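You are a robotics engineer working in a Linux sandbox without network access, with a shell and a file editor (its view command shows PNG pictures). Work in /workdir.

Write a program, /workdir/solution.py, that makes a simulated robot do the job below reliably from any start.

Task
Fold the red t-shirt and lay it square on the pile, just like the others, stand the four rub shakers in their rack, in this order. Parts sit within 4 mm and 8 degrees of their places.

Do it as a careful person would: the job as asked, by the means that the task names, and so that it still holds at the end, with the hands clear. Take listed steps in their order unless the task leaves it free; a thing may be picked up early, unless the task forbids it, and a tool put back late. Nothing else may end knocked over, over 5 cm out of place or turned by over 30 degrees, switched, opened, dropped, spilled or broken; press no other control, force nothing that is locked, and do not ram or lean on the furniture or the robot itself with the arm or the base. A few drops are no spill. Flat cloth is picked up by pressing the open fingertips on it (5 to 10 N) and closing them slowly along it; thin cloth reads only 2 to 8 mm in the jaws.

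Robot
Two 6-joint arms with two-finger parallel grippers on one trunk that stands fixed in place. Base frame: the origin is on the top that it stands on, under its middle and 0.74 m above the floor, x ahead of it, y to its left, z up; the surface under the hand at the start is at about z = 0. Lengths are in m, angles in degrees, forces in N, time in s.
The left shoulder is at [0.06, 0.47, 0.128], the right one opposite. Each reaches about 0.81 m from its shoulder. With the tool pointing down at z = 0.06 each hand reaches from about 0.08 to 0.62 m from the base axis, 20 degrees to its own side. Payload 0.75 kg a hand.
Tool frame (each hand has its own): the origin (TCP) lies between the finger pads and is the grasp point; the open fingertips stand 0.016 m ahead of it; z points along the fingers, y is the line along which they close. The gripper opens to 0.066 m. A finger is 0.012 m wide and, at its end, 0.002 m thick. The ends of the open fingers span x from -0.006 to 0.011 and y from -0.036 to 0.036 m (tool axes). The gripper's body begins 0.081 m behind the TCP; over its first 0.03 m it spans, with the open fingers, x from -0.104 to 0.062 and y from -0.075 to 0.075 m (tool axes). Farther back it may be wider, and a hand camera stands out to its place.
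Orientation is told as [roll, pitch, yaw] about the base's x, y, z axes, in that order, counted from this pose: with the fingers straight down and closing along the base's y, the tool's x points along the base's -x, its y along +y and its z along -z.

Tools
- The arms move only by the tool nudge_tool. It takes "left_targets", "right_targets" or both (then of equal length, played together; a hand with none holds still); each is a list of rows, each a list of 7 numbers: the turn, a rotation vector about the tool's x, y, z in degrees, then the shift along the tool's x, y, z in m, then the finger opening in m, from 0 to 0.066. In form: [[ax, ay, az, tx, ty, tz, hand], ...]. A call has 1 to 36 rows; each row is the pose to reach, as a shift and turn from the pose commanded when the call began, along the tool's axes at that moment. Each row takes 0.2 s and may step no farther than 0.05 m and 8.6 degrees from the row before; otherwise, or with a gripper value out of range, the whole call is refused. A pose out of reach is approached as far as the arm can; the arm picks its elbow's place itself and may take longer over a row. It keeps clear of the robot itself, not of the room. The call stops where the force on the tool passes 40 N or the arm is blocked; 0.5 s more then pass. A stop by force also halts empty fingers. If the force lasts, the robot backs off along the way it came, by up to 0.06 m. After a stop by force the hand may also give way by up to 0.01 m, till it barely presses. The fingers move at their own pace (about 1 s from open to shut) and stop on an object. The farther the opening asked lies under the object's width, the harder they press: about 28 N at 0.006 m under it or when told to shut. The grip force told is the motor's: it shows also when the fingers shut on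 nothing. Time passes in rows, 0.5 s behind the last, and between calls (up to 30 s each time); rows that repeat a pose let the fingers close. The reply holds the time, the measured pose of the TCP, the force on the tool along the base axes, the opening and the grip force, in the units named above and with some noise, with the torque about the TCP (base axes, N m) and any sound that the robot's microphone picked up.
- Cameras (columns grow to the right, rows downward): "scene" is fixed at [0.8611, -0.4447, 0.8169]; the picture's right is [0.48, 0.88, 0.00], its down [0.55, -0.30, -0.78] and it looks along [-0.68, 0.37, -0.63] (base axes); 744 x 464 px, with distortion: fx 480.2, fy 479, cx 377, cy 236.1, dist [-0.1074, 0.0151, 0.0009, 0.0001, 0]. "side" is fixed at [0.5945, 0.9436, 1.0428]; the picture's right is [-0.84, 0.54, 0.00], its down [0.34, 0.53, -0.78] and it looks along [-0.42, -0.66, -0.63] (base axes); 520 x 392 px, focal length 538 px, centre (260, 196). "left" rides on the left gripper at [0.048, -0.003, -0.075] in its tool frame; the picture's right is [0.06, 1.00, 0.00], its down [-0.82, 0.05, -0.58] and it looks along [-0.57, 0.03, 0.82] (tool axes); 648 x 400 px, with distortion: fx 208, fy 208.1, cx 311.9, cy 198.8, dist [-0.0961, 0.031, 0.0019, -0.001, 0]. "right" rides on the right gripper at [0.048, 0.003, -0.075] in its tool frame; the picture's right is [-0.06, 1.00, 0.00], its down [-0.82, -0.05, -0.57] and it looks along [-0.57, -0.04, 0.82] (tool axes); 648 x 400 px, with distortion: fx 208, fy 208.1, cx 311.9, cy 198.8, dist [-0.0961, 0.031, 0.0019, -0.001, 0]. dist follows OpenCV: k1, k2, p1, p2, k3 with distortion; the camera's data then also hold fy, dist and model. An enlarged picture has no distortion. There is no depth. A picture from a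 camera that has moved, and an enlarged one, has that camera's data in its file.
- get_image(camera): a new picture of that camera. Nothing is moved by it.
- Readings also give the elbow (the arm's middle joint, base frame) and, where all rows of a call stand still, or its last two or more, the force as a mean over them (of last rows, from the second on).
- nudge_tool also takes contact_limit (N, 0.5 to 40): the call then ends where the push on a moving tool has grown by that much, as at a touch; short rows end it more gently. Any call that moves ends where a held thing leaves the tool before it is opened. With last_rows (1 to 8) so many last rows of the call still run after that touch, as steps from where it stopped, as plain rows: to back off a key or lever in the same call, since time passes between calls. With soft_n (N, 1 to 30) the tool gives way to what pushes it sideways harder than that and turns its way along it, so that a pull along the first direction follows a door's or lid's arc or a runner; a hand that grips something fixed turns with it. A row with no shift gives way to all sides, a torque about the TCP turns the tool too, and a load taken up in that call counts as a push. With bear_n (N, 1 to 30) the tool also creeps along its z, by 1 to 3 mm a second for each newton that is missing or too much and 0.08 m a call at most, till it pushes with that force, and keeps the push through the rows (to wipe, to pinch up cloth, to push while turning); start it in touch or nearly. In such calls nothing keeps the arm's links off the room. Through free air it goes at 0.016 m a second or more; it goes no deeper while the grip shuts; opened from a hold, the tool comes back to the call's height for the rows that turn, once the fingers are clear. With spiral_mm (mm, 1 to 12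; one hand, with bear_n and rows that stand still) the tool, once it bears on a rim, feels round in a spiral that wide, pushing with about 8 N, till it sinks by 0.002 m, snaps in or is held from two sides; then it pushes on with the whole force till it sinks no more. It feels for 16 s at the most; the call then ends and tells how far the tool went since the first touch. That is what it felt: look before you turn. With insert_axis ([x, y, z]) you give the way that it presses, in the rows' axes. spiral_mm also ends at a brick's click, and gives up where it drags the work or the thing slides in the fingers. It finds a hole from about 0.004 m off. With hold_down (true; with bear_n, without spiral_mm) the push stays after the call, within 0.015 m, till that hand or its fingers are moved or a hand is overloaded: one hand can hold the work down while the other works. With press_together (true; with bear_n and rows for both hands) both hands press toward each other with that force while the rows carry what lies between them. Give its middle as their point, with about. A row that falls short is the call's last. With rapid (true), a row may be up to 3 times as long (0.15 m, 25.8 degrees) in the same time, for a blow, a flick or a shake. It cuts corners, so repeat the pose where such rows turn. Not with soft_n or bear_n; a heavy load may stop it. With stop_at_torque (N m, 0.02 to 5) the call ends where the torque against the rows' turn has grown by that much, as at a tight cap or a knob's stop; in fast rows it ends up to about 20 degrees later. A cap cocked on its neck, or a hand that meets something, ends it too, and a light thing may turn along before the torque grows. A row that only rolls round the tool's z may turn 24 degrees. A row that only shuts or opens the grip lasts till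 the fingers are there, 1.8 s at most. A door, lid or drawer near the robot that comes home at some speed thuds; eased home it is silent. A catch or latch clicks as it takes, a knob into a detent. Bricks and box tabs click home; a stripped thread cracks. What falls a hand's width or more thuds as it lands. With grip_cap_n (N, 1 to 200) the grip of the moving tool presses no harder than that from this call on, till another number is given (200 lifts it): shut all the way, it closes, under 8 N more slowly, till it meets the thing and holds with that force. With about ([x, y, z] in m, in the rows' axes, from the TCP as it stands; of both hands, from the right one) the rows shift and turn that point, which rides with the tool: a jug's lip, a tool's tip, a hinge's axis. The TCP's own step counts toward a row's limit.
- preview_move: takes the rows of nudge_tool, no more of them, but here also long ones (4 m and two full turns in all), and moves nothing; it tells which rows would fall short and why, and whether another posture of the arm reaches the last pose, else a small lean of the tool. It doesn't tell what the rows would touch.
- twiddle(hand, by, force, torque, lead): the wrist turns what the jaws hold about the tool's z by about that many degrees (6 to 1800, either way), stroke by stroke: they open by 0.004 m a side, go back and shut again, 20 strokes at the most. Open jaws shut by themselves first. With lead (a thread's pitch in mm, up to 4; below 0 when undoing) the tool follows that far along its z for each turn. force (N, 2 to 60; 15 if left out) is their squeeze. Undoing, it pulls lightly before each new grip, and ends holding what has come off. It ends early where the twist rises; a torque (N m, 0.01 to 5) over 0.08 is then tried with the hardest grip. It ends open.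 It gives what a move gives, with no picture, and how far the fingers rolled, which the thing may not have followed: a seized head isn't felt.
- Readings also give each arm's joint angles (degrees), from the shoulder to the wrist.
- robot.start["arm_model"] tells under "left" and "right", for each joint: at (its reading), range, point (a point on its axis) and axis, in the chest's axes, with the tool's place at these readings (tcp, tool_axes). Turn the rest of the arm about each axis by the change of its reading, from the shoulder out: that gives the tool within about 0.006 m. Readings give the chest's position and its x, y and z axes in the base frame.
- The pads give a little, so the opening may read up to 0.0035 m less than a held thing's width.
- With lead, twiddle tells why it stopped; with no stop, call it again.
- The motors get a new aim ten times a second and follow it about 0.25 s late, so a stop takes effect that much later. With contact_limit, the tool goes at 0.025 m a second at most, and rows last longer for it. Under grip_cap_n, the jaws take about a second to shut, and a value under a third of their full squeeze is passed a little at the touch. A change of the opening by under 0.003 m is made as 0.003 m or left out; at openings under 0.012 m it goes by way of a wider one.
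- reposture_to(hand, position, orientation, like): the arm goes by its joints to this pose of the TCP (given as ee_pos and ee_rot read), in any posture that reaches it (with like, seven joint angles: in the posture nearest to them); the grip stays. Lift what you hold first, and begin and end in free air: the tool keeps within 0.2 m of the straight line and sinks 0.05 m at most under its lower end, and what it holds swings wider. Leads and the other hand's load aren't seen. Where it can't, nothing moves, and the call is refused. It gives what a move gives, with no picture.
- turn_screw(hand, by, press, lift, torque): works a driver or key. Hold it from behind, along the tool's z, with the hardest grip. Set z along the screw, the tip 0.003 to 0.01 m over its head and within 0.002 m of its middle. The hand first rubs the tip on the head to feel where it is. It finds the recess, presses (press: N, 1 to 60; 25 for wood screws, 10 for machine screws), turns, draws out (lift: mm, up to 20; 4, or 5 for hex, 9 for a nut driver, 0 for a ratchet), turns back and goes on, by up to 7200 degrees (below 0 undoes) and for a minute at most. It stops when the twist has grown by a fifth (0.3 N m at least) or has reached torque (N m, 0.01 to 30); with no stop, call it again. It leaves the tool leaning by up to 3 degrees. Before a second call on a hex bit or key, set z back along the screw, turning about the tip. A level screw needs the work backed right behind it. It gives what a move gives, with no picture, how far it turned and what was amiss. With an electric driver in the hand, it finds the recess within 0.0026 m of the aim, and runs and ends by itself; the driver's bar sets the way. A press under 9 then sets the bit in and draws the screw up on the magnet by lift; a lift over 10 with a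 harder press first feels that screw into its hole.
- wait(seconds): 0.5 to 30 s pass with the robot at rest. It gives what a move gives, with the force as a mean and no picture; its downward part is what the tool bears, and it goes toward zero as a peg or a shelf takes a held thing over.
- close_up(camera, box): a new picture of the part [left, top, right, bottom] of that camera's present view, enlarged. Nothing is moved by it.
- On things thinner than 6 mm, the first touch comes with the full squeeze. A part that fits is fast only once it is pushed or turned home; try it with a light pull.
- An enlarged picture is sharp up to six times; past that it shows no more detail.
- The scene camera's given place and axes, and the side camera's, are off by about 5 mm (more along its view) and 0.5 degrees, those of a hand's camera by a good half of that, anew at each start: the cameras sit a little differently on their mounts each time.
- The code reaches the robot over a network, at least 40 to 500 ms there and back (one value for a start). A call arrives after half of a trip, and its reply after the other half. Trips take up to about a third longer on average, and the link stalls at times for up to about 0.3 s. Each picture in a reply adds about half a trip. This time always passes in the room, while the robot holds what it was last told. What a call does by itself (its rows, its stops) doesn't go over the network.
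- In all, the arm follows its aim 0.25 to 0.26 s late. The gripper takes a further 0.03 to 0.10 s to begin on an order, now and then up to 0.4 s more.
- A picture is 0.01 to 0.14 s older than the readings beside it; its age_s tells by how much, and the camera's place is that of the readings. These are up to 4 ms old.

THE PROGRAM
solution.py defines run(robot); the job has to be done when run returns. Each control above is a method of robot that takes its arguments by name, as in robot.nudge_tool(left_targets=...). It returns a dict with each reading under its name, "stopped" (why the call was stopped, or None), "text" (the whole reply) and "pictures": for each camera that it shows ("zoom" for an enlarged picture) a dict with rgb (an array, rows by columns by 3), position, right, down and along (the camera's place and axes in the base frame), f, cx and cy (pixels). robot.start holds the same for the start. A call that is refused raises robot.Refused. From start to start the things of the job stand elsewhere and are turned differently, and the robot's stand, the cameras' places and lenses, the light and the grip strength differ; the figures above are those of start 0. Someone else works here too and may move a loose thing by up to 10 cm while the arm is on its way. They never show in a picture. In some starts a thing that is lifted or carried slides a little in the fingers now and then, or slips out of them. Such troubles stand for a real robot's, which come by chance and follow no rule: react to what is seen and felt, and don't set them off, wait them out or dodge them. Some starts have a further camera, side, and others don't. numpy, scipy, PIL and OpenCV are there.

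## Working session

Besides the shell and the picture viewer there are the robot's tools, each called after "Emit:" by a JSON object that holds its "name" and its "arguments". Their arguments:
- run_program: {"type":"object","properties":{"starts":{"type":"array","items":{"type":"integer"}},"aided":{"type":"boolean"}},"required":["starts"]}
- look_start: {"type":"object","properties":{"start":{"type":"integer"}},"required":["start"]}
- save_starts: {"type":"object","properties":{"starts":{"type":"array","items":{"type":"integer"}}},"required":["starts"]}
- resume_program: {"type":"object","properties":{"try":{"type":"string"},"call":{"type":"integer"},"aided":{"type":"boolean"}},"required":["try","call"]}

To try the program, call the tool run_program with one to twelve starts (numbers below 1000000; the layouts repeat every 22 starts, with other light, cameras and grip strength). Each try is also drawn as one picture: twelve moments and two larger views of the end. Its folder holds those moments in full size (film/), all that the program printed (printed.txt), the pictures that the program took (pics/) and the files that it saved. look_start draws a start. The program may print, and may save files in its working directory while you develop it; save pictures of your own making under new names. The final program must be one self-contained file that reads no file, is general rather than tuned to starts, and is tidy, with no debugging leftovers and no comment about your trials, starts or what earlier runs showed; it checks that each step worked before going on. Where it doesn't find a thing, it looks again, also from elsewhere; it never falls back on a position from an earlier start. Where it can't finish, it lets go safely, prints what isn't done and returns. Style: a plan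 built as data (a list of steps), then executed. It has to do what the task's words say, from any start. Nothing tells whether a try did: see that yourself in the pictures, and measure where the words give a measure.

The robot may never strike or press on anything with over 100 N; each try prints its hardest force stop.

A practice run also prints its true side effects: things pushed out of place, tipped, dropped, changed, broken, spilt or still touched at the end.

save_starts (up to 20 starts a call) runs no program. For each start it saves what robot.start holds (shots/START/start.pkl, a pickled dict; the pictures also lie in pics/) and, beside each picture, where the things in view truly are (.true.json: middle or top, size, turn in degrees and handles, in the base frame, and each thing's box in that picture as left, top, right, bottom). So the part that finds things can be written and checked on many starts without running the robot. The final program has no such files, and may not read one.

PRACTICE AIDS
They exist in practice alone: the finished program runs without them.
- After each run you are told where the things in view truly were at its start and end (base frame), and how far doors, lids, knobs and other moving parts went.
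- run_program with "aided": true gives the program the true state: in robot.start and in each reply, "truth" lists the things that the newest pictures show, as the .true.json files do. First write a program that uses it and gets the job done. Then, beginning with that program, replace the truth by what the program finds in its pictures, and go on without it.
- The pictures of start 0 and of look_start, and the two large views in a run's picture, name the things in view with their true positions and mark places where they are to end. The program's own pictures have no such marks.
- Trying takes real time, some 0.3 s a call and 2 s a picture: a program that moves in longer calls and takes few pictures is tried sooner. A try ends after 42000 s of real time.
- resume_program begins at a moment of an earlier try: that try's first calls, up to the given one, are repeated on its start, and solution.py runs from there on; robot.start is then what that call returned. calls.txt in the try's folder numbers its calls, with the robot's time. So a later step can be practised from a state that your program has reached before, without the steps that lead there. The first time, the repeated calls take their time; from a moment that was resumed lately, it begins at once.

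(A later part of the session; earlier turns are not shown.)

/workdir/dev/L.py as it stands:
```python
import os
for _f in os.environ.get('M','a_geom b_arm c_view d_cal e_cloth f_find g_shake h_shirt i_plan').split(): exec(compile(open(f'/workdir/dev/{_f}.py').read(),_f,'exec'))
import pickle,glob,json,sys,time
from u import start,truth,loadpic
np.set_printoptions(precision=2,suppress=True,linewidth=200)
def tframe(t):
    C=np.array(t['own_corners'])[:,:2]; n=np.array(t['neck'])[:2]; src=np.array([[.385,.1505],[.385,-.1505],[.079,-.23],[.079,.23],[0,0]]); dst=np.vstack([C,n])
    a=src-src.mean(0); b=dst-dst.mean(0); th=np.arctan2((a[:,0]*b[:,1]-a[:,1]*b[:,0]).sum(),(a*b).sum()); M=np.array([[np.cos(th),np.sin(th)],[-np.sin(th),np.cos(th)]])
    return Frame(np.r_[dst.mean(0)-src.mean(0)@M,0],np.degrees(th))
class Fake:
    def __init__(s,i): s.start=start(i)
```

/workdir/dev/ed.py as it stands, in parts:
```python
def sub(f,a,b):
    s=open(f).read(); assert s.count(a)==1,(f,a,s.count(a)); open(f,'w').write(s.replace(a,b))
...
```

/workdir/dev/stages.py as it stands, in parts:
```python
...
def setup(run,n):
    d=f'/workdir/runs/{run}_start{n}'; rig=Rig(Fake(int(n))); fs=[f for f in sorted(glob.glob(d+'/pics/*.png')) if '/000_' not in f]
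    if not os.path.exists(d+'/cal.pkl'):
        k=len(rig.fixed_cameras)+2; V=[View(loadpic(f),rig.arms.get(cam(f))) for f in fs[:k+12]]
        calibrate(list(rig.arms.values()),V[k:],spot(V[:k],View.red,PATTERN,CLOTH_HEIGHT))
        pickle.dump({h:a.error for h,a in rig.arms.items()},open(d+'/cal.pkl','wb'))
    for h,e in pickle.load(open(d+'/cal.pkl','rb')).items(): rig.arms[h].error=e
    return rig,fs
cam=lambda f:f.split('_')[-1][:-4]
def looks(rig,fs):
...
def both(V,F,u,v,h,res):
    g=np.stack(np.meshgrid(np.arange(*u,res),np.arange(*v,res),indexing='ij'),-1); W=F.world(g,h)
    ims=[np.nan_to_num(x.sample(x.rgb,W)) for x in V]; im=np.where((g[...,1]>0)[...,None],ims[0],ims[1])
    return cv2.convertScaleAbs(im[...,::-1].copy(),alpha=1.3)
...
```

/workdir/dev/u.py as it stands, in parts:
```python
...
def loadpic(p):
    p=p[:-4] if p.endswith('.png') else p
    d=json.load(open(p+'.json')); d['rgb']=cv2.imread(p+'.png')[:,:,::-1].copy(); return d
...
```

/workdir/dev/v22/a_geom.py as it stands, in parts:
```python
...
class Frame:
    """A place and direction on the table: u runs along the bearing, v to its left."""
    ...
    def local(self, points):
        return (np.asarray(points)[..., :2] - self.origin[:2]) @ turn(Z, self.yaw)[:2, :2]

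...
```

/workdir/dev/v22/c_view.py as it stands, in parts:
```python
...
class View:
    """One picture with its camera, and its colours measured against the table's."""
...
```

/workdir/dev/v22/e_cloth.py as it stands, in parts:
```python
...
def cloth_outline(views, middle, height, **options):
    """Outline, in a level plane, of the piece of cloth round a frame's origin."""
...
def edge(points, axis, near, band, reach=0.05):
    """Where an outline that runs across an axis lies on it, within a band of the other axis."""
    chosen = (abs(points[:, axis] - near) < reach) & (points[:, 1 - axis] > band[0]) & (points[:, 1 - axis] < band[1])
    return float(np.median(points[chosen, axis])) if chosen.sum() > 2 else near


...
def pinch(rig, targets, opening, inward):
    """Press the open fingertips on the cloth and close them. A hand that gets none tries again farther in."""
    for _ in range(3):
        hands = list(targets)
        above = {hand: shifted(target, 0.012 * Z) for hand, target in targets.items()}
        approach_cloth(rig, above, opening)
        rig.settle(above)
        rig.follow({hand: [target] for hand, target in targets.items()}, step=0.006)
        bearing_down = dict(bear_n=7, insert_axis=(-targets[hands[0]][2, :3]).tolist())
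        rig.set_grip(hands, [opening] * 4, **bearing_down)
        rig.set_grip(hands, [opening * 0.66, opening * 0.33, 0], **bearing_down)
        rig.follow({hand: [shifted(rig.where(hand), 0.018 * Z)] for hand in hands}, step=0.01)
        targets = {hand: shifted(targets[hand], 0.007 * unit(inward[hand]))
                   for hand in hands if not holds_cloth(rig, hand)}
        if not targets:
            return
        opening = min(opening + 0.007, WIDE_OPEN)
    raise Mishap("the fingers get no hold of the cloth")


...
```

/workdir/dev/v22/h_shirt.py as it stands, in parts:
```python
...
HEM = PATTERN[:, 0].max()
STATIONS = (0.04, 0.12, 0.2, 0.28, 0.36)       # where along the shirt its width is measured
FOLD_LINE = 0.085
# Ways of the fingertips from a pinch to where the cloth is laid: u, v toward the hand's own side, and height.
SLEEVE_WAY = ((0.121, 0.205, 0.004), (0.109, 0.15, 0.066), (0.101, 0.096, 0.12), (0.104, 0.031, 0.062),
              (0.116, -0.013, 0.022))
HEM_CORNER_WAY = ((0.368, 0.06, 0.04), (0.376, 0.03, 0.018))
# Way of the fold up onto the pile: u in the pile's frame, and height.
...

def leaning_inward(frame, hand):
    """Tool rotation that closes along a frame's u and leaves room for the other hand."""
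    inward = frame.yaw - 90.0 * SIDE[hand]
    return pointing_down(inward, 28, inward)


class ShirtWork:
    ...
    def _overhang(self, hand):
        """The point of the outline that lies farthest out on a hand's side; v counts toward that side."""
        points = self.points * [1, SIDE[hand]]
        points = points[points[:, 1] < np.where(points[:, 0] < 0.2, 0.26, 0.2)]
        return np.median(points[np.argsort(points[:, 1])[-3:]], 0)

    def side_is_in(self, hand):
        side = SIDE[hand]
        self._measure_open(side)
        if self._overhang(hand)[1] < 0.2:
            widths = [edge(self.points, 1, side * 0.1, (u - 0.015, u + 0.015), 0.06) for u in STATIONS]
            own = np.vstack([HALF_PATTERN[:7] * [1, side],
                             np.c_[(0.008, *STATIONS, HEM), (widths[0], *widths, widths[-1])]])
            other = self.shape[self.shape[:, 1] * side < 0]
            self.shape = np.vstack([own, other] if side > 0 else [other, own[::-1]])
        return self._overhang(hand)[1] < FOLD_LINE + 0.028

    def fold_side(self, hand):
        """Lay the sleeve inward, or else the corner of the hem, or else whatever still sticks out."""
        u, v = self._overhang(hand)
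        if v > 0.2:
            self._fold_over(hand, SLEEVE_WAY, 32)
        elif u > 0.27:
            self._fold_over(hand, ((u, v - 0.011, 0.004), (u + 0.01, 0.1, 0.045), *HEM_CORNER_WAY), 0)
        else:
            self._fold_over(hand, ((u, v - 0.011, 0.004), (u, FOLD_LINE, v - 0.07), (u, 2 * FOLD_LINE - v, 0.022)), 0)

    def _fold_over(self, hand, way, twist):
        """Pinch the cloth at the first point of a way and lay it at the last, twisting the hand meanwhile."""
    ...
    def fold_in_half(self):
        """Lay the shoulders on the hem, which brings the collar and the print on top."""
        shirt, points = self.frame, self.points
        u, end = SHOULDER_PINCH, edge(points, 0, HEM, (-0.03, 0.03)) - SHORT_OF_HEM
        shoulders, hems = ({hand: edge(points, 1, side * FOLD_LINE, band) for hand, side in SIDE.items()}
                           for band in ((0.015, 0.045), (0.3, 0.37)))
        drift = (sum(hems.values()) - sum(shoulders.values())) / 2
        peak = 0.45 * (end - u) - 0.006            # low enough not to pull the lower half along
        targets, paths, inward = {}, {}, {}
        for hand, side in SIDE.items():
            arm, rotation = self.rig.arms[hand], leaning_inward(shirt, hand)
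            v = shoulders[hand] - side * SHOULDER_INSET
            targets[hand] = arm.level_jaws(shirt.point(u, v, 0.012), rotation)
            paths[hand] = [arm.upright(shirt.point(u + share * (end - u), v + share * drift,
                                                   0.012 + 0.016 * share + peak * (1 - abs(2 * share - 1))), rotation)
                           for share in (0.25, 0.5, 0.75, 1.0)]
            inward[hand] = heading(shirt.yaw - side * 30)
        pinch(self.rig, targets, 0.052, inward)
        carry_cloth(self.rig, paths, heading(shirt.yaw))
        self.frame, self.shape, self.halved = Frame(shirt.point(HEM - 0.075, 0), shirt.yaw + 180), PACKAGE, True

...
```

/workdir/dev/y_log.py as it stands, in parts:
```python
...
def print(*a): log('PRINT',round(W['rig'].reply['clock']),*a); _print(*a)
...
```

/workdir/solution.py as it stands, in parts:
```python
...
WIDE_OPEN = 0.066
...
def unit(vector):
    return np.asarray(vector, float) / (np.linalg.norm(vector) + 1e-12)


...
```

View /tmp/a.png

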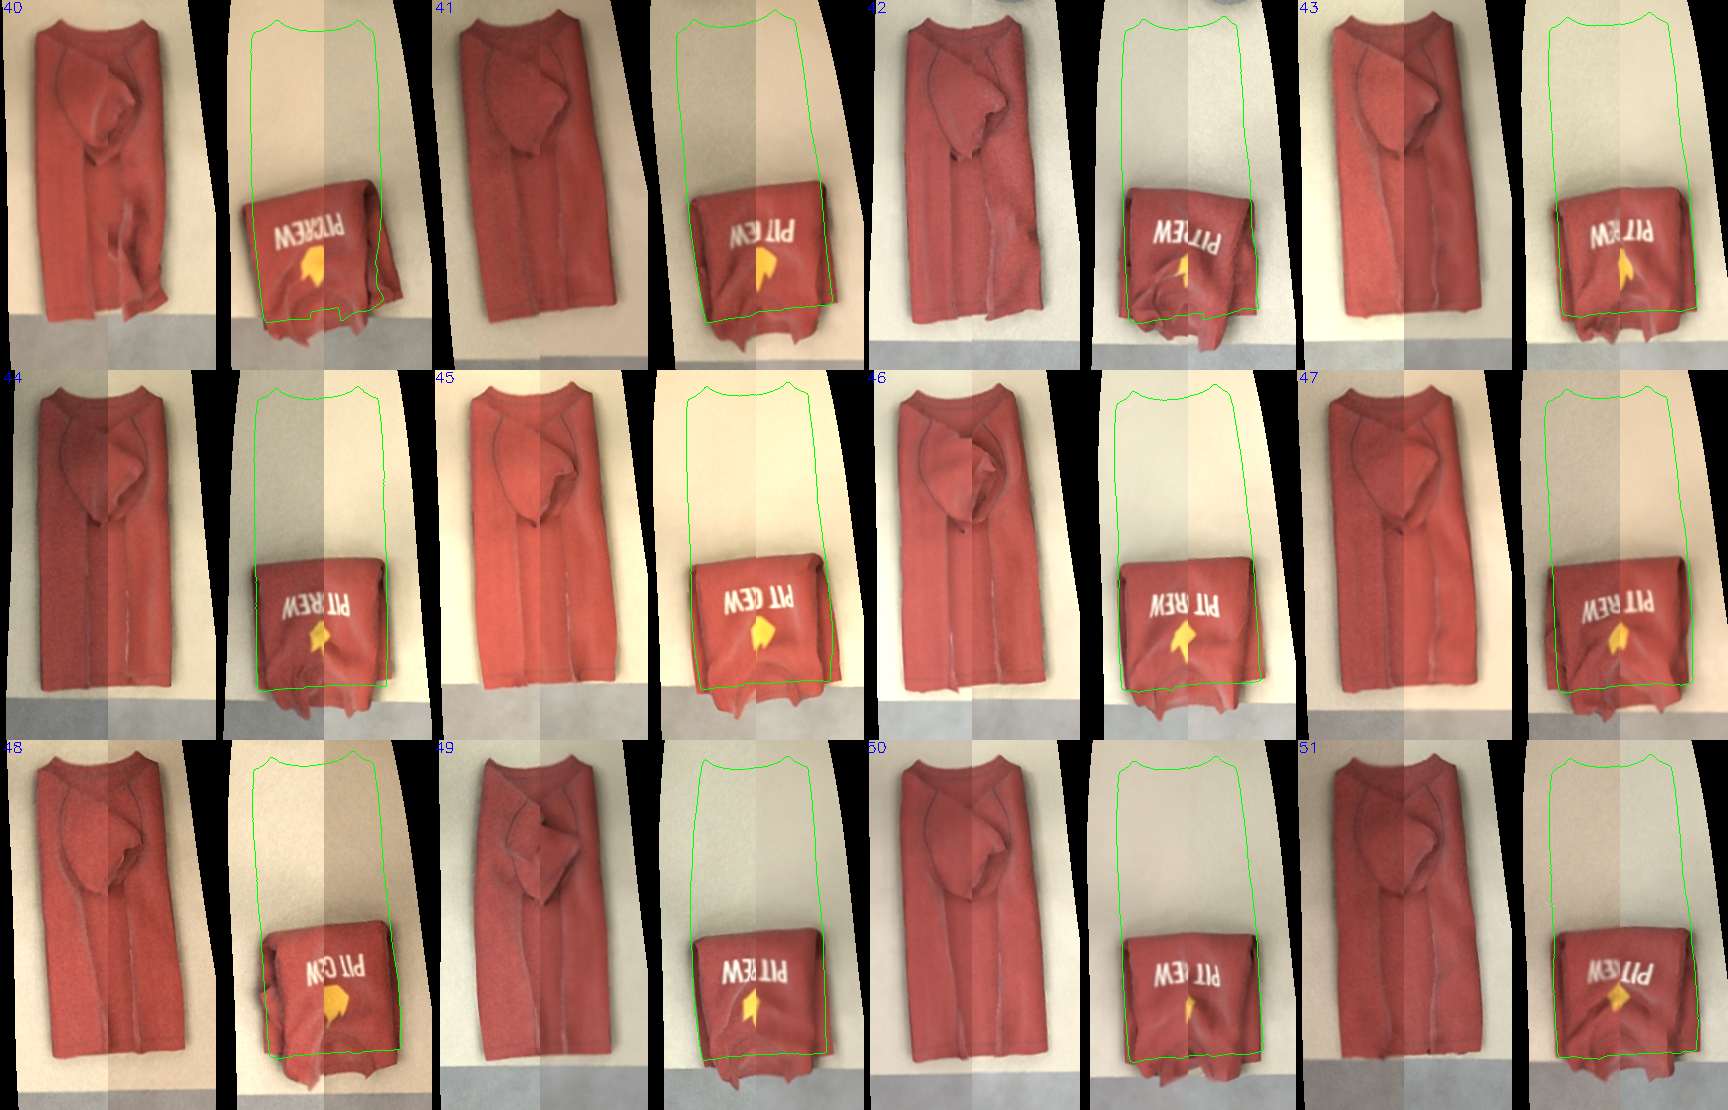

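```bash
cd /workdir/dev; ls ../runs/022_start40/pics/*.png | sed 's/.*\///' | awk -F_ '$1>=130 && $1<=232' | tr '\n' ' '; echo; ls ../runs/022_start42/pics/*.png | sed 's/.*\///' | awk -F_ '$1>=90 && $1<=232' | tr '\n' ' '; echo; grep -h "no cloth" -A1 ../runs/017_*/log.txt | head -30; grep -h " pinch" ../runs/017_start{0,1,3}/log.txt | head -24
```

```text
132_left.png 133_right.png 134_scene.png 136_scene.png 147_left.png 148_right.png 150_scene.png 152_scene.png 161_scene.png 163_scene.png 174_left.png 175_right.png 178_left.png 179_right.png 180_scene.png 182_scene.png 193_left.png 194_right.png 195_scene.png 197_scene.png 210_left.png 211_right.png 213_left.png 214_right.png 215_scene.png 217_scene.png 228_left.png 229_right.png 231_left.png 232_right.png 
091_right.png 094_right.png 100_right.png 102_left.png 103_right.png 104_scene.png 106_scene.png 121_left.png 122_right.png 123_scene.png 125_scene.png 139_left.png 140_right.png 142_left.png 143_right.png 144_scene.png 146_scene.png 156_left.png 157_right.png 159_scene.png 161_scene.png 171_left.png 172_right.png 175_left.png 176_right.png 177_scene.png 179_scene.png 192_left.png 193_right.png 195_left.png 196_right.png 199_scene.png 201_scene.png 209_left.png 210_right.png 213_left.png 214_scene.png 216_scene.png 222_left.png 225_left.png 226_right.png 227_scene.png 229_scene.png 
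 pinch [('l', 0.0035, [0, -4, 13])] 82
 pinch [('l', 0.0041, [-2, 0, 7])] 108
 pinch [('r', 0.0023, [-1, 2, 14])] 131
 pinch [('r', 0.0026, [2, 1, 3])] 163
 pinch [('l', 0.0032, [4, 0, 6]), ('r', 0.0058, [4, 5, 6])] 192
 pinch [('l', 0.0081, [-3, 2, 2]), ('r', 0.007, [1, 3, -2])] 292
 pinch [('l', 0.0029, [-1, -1, 11])] 112
 pinch [('l', 0.0026, [-4, -4, 7])] 142
 pinch [('r', 0.0038, [1, 3, 16])] 168
 pinch [('r', 0.0023, [-1, 4, 4])] 198
 pinch [('l', 0.0038, [0, -3, 3]), ('r', 0.0061, [2, 1, 10])] 231
 pinch [('l', 0.0061, [-2, -2, 0]), ('r', 0.0072, [-1, 2, 0])] 318grep: ../runs/017_start1/log.txt: No such file or directory
```

```bash
cd /workdir/dev; cat > t32.py <<'E'
from stages import *
rig,fs=setup('022',40); d='/workdir/runs/022_start40/pics/'
F=Frame(np.array([.40,.0,0]),0); T=[]
def one(names):
    V=[View(loadpic(d+n),rig.arms.get(cam(n+'.png'))) for n in names]
    return both(V*2,F,(-.13,.13),(-.13,.17),.004,.0008)
for n in (['147_left'],['150_scene'],['152_scene'],['161_scene'],['163_scene'],['174_left'],['175_right'],['180_scene']): T.append(one(n))
cv2.imwrite('/tmp/a.png',np.vstack([np.hstack(T[:4]),np.hstack(T[4:])]))
E
python3 -W ignore t32.py; awk '$2>165 && $2<215' ../runs/022_start40/calls.txt | cut -c1-150
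```

```text
124 166.0 s nudge_tool
125 167.6 s nudge_tool
126 172.8 s nudge_tool
127 173.0 s get_image
128 173.4 s get_image
129 173.8 s get_image
130 178.3 s nudge_tool
131 178.5 s get_image
132 179.6 s nudge_tool
133 180.5 s nudge_tool
134 181.7 s nudge_tool
135 183.0 s nudge_tool
136 184.5 s nudge_tool
137 195.9 s nudge_tool
138 197.0 s nudge_tool
139 197.2 s get_image
140 199.9 s nudge_tool
141 200.2 s get_image
142 201.3 s nudge_tool
143 202.4 s nudge_tool
144 203.9 s nudge_tool
145 210.7 s nudge_tool
146 211.8 s nudge_tool
147 214.4 s nudge_tool
```

View /tmp/a.png

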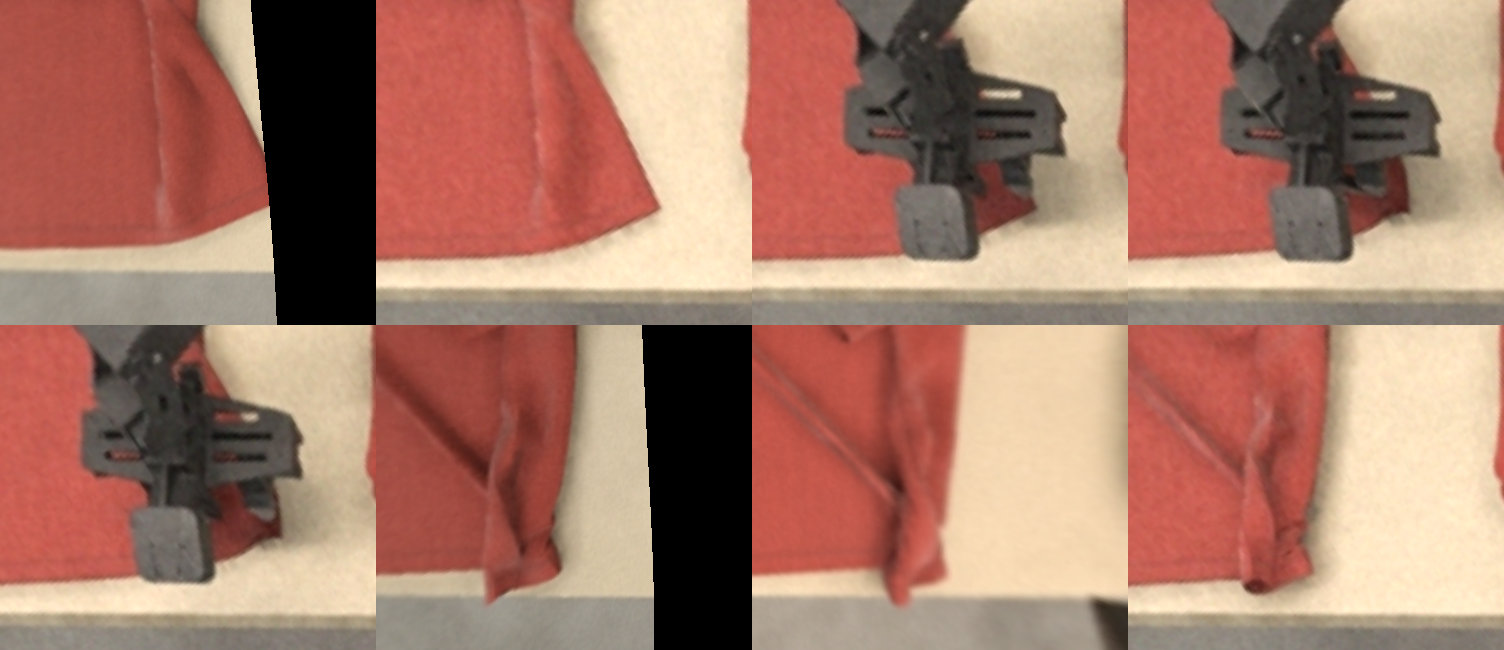

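```bash
cd /workdir/dev; cat > t32.py <<'E'
from stages import *
rig,fs=setup('022',48); d='/workdir/runs/022_start48/pics/'
T=[]
def one(n,F,h=.012):
    V=[View(loadpic(d+n),rig.arms.get(cam(n+'.png')))]
    return cv2.convertScaleAbs(both(V*2,F,(-.14,.14),(-.14,.14),h,.0006),alpha=1.25)
for n,x,y in (('141_right',.2,.04),('141_right',.38,.05),('162_right',.42,.05),('161_left',.42,.05),('177_left',.18,.04),('178_right',.18,.04)): T.append(one(n,Frame(np.array([x,y,0]),0)))
cv2.imwrite('/tmp/a.png',np.vstack([np.hstack(T[:3]),np.hstack(T[3:])]))
E
python3 -W ignore t32.py;  ls ../runs/022_start48/pics/*.png | sed 's/.*\///' | awk -F_ '$1>=70 && $1<=232' | tr '\n' ' '
```

```text
072_left.png 073_right.png 074_scene.png 076_scene.png 088_left.png 089_right.png 090_scene.png 092_scene.png 103_left.png 104_right.png 106_left.png 107_right.png 109_scene.png 111_scene.png 122_left.png 123_right.png 124_scene.png 126_scene.png 140_left.png 141_right.png 143_left.png 144_right.png 145_scene.png 147_scene.png 161_left.png 162_right.png 164_left.png 165_right.png 167_scene.png 169_scene.png 177_left.png 178_right.png 181_left.png 182_scene.png 184_scene.png 190_left.png 193_left.png 194_right.png 195_scene.png 197_scene.png 208_left.png 210_left.png 213_scene.png 215_scene.png 220_left.png 221_scene.png 223_scene.png 227_left.png 228_scene.png 230_scene.png 
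```

View /tmp/a.png

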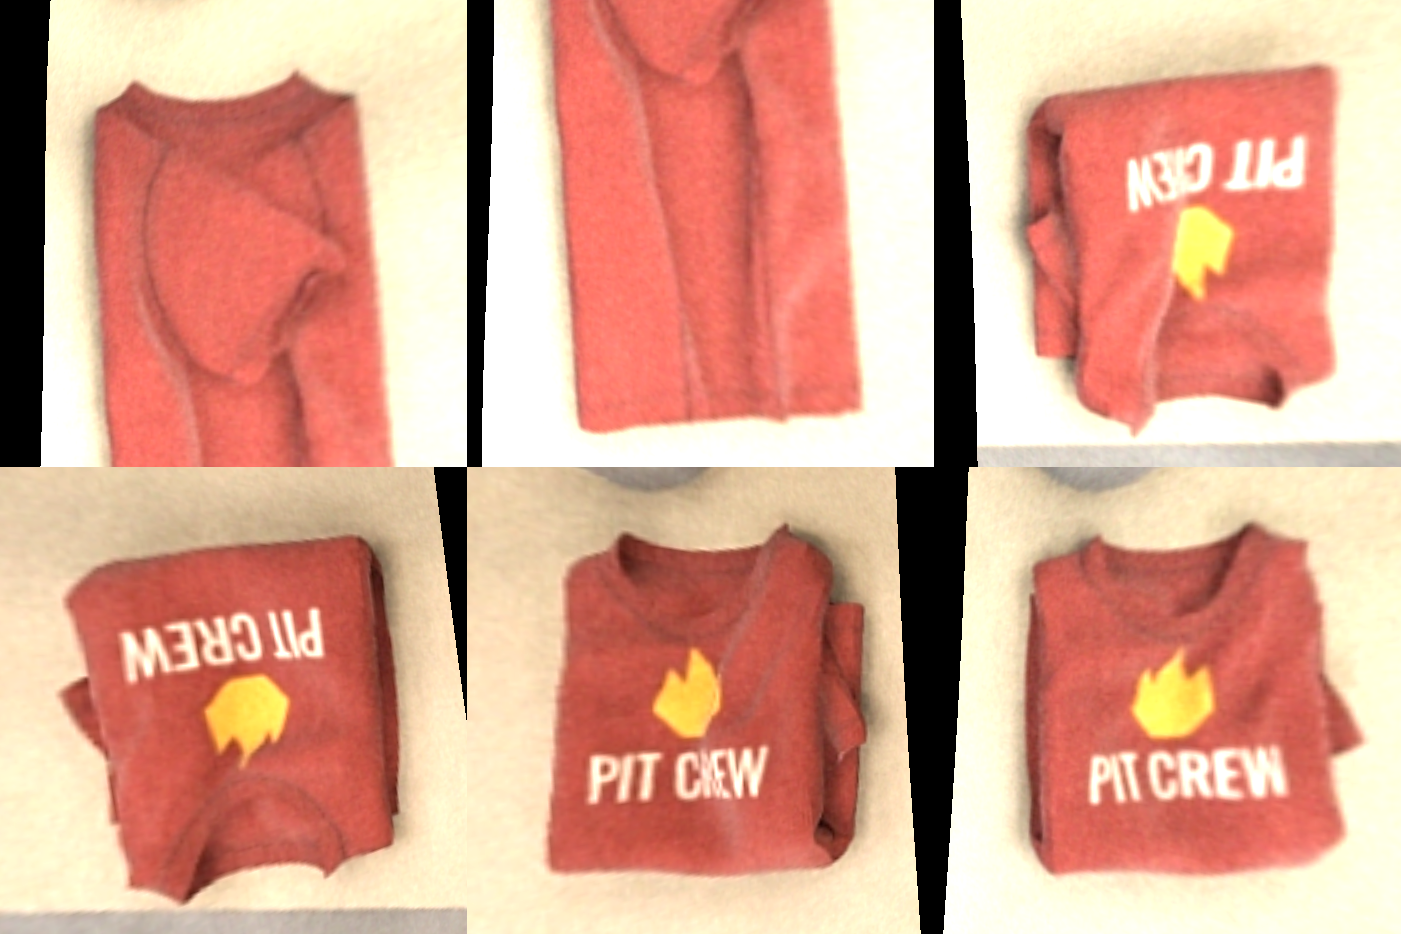

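```bash
cd /workdir/dev; for d in ../runs/017_*; do echo $d $(grep -h " side" $d/log.txt | awk '{print $2,$3,$4,$5}' | sed 's/False/F/;s/True/T/;s/left/l/;s/right/r/'); done; cat > widths.py <<'E'
# usage: widths.py RUN n,n : strip half widths before halving (left/right at several u), centred frame
from stages import *
for n in sys.argv[2].split(','):
    rig,fs=setup(sys.argv[1],n); Ls=looks(rig,fs); k=next(i for i in range(1,len(Ls)) if Ls[i][2][0]-Ls[i-1][2][0]>.07)
    a,b,m=Ls[k-1]; V=[View(loadpic(f),rig.arms[cam(f)]) for f in (a,b)]; P=cloth_outline(V,Frame(m,0),.005); P=P[abs(P[:,1]-m[1])<.14]
    (cx,cy),(w,h),ang=cv2.minAreaRect(P.astype(np.float32)); F=Frame(np.array([cx,cy,0]),(ang+45)%90-45); q=F.local(P); end=edge(q,0,.19,(-.03,.03)); q[:,0]+=HEM-end
    L,R=(np.array([edge(q,1,s*.085,(u-.012,u+.012)) for u in (.035,.1,.17,.24,.31,.365)]) for s in (1,-1))
    print(n,len(Ls),'width',((L-R)*1000).round(),'centre',((L+R)*500).round(),'yaw',round(F.yaw))
E
python3 -W ignore widths.py 022 40,41,42,43,44,45,46,47,48,49,50,51
```

```text
../runs/017_start0 l F [91, 233] l F [331, 143] l T [218, 88] fold the shirt's l r F [90, 238] r F [340, 165] r T [102, 105] fold the shirt's r
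../runs/017_start13 l F [88, 237] l F [335, 146] l T [318, 91] fold the shirt's l r F [90, 239] r F [330, 155] r T [255, 99] fold the shirt's r
../runs/017_start15 l F [96, 236] l F [334, 150] l T [204, 90] fold the shirt's l r F [91, 238] r F [332, 160] r T [374, 100] fold the shirt's r
../runs/017_start16 l F [95, 234] l F [339, 144] l T [179, 89] fold the shirt's l r F [86, 238] r F [323, 159] r T [373, 100] fold the shirt's r
../runs/017_start17 l F [93, 233] l F [336, 143] l T [228, 90] fold the shirt's l r F [92, 236] r F [327, 163] r T [362, 101] fold the shirt's r
../runs/017_start19 l F [93, 236] l F [333, 147] l T [278, 92] fold the shirt's l r F [93, 239] r F [334, 164] r T [193, 96] fold the shirt's r
../runs/017_start20 l F [97, 235] l F [341, 143] l T [78, 91] fold the shirt's l r F [85, 240] r F [328, 159] r T [359, 99] fold the shirt's r
../runs/017_start3 l F [93, 235] l F [337, 144] l T [247, 91] fold the shirt's l r F [90, 237] r F [334, 163] r T [373, 99] fold the shirt's r
../runs/017_start4 l F [96, 236] l F [329, 144] l T [376, 91] fold the shirt's l r F [91, 239] r F [335, 161] r T [291, 94] fold the shirt's r
../runs/017_start5 l F [90, 233] l F [334, 141] l T [162, 88] fold the shirt's l r F [91, 239] r F [330, 164] r T [319, 99] fold the shirt's r
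../runs/017_start8 l F [92, 236] l F [343, 141] l T [158, 87] fold the shirt's l r F [91, 239] r F [338, 156] r T [300, 96] fold the shirt's r
../runs/017_start9 l F [95, 233] l F [339, 143] l T [195, 95] fold the shirt's l r F [90, 235] r F [335, 161] r T [287, 96] fold the shirt's r
40 11 width [165. 163. 163. 165. 160. 153.] centre [ 3.  0. -0.  0.  1.  3.] yaw 1
41 11 width [171. 163. 167. 171. 168. 166.] centre [ 4.  2. -0. -2. -4. -4.] yaw 8
42 11 width [159. 156. 162. 164. 169. 167.] centre [ 6. -0. -2. -1. -0. -1.] yaw 3
43 11 width [164. 163. 176. 172. 174. 174.] centre [-0. -3.  3.  1.  0. -1.] yaw 4
44 11 width [173. 166. 166. 167. 168. 166.] centre [-2. -1. -0.  1.  1.  0.] yaw 1
45 11 width [159. 164. 167. 175. 179. 173.] centre [-0. -0. -1. -0. -0. -1.] yaw 4
46 11 width [162. 165. 169. 175. 179. 180.] centre [ 1. -2.  0. -0. -3. -3.] yaw 4
47 11 width [170. 166. 172. 174. 176. 173.] centre [-4. -6. -3. -0. -0. -2.] yaw 3
48 11 width [172. 162. 164. 167. 172. 171.] centre [ 4.  2. -0.  0.  1. -1.] yaw 5
49 12 width [150. 163. 165. 170. 168. 164.] centre [ 8.  5. -1. -1. -2. -2.] yaw 3
50 11 width [164. 166. 170. 174. 174. 173.] centre [ 3. -1.  1.  2.  1.  2.] yaw 3
51 12 width [171. 167. 171. 178. 183. 182.] centre [ 5. -1. -1.  0. -1. -2.] yaw 4
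```

```bash
cd /workdir/dev; python3 - <<'E'
from ed import *
f='h_shirt.py'
sub(f,"FOLD_LINE = 0.085\n","")
sub(f,'''((0.121, 0.205, 0.004), (0.109, 0.15, 0.066), (0.101, 0.096, 0.12), (0.104, 0.031, 0.062),
              (0.116, -0.013, 0.022))''','''((0.121, 0.205, 0.004), (0.109, 0.153, 0.063), (0.101, 0.102, 0.113), (0.104, 0.042, 0.06),
              (0.116, 0.001, 0.022))''')
sub(f,"((0.368, 0.06, 0.04), (0.376, 0.03, 0.018))","((0.368, 0.052, 0.045), (0.376, 0.015, 0.018))")
sub(f,'''def leaning_inward(''','''def fold_line(u):
    """How far from the shirt's middle its sides are folded: less at the hem, which the shoulders are to cover."""
    return np.interp(u, (0.1, HEM), (0.092, 0.078))


def leaning_inward(''')
sub(f,'''lies farthest out on a hand's side; v counts toward that side."""''','''lies farthest past the fold line on a hand's side, with v toward that side."""''')
sub(f,"np.argsort(points[:, 1])[-3:]","np.argsort(points[:, 1] - fold_line(points[:, 0]))[-3:]")
sub(f,'''        if self._overhang(hand)[1] < 0.2:
''','''        u_out, v_out = self._overhang(hand)
        if v_out < 0.2:
''')
sub(f,"        return self._overhang(hand)[1] < FOLD_LINE + 0.028","        return v_out < fold_line(u_out) + 0.028")
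sub(f,'''            self._fold_over(hand, ((u, v - 0.011, 0.004), (u, FOLD_LINE, v - 0.07), (u, 2 * FOLD_LINE - v, 0.022)), 0)
''','''            line = fold_line(u)
            self._fold_over(hand, ((u, v - 0.011, 0.004), (u, line, v - line + 0.015), (u, 2 * line - v, 0.022)), 0)
''')
sub(f,"side * FOLD_LINE, band)","side * fold_line(band[0]), band)")
f='e_cloth.py'
sub(f,'''close them. A hand that gets none tries again farther in."""
    for _ in range(3):''','''close them.
    A hand that gets none tries again: first at the same place, then farther in and wider open."""
    for deeper in (0.0, 0.006, 0.006, 0.0):''')
sub(f,"0.007 * unit(inward[hand])","deeper * unit(inward[hand])")
sub(f,"min(opening + 0.007, WIDE_OPEN)","min(opening + deeper, WIDE_OPEN)")
E
./mkf; awk 'length>120' ../solution.py; grep -n FOLD_LINE *.py | head; python3 -W ignore t6.py 0 9 2>&1 | tail
```

```text
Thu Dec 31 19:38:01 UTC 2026
0 235 calls 457 s; sep 0.136 push [[124, -236, 17], [75, -63, 16], [53, 14, 16], [4, 1, 15]] 7 {}
9 247 calls 486 s; sep 0.136 push [[4, -385, -1], [2, -205, 1], [0, 5, 1]] 8 {}
```

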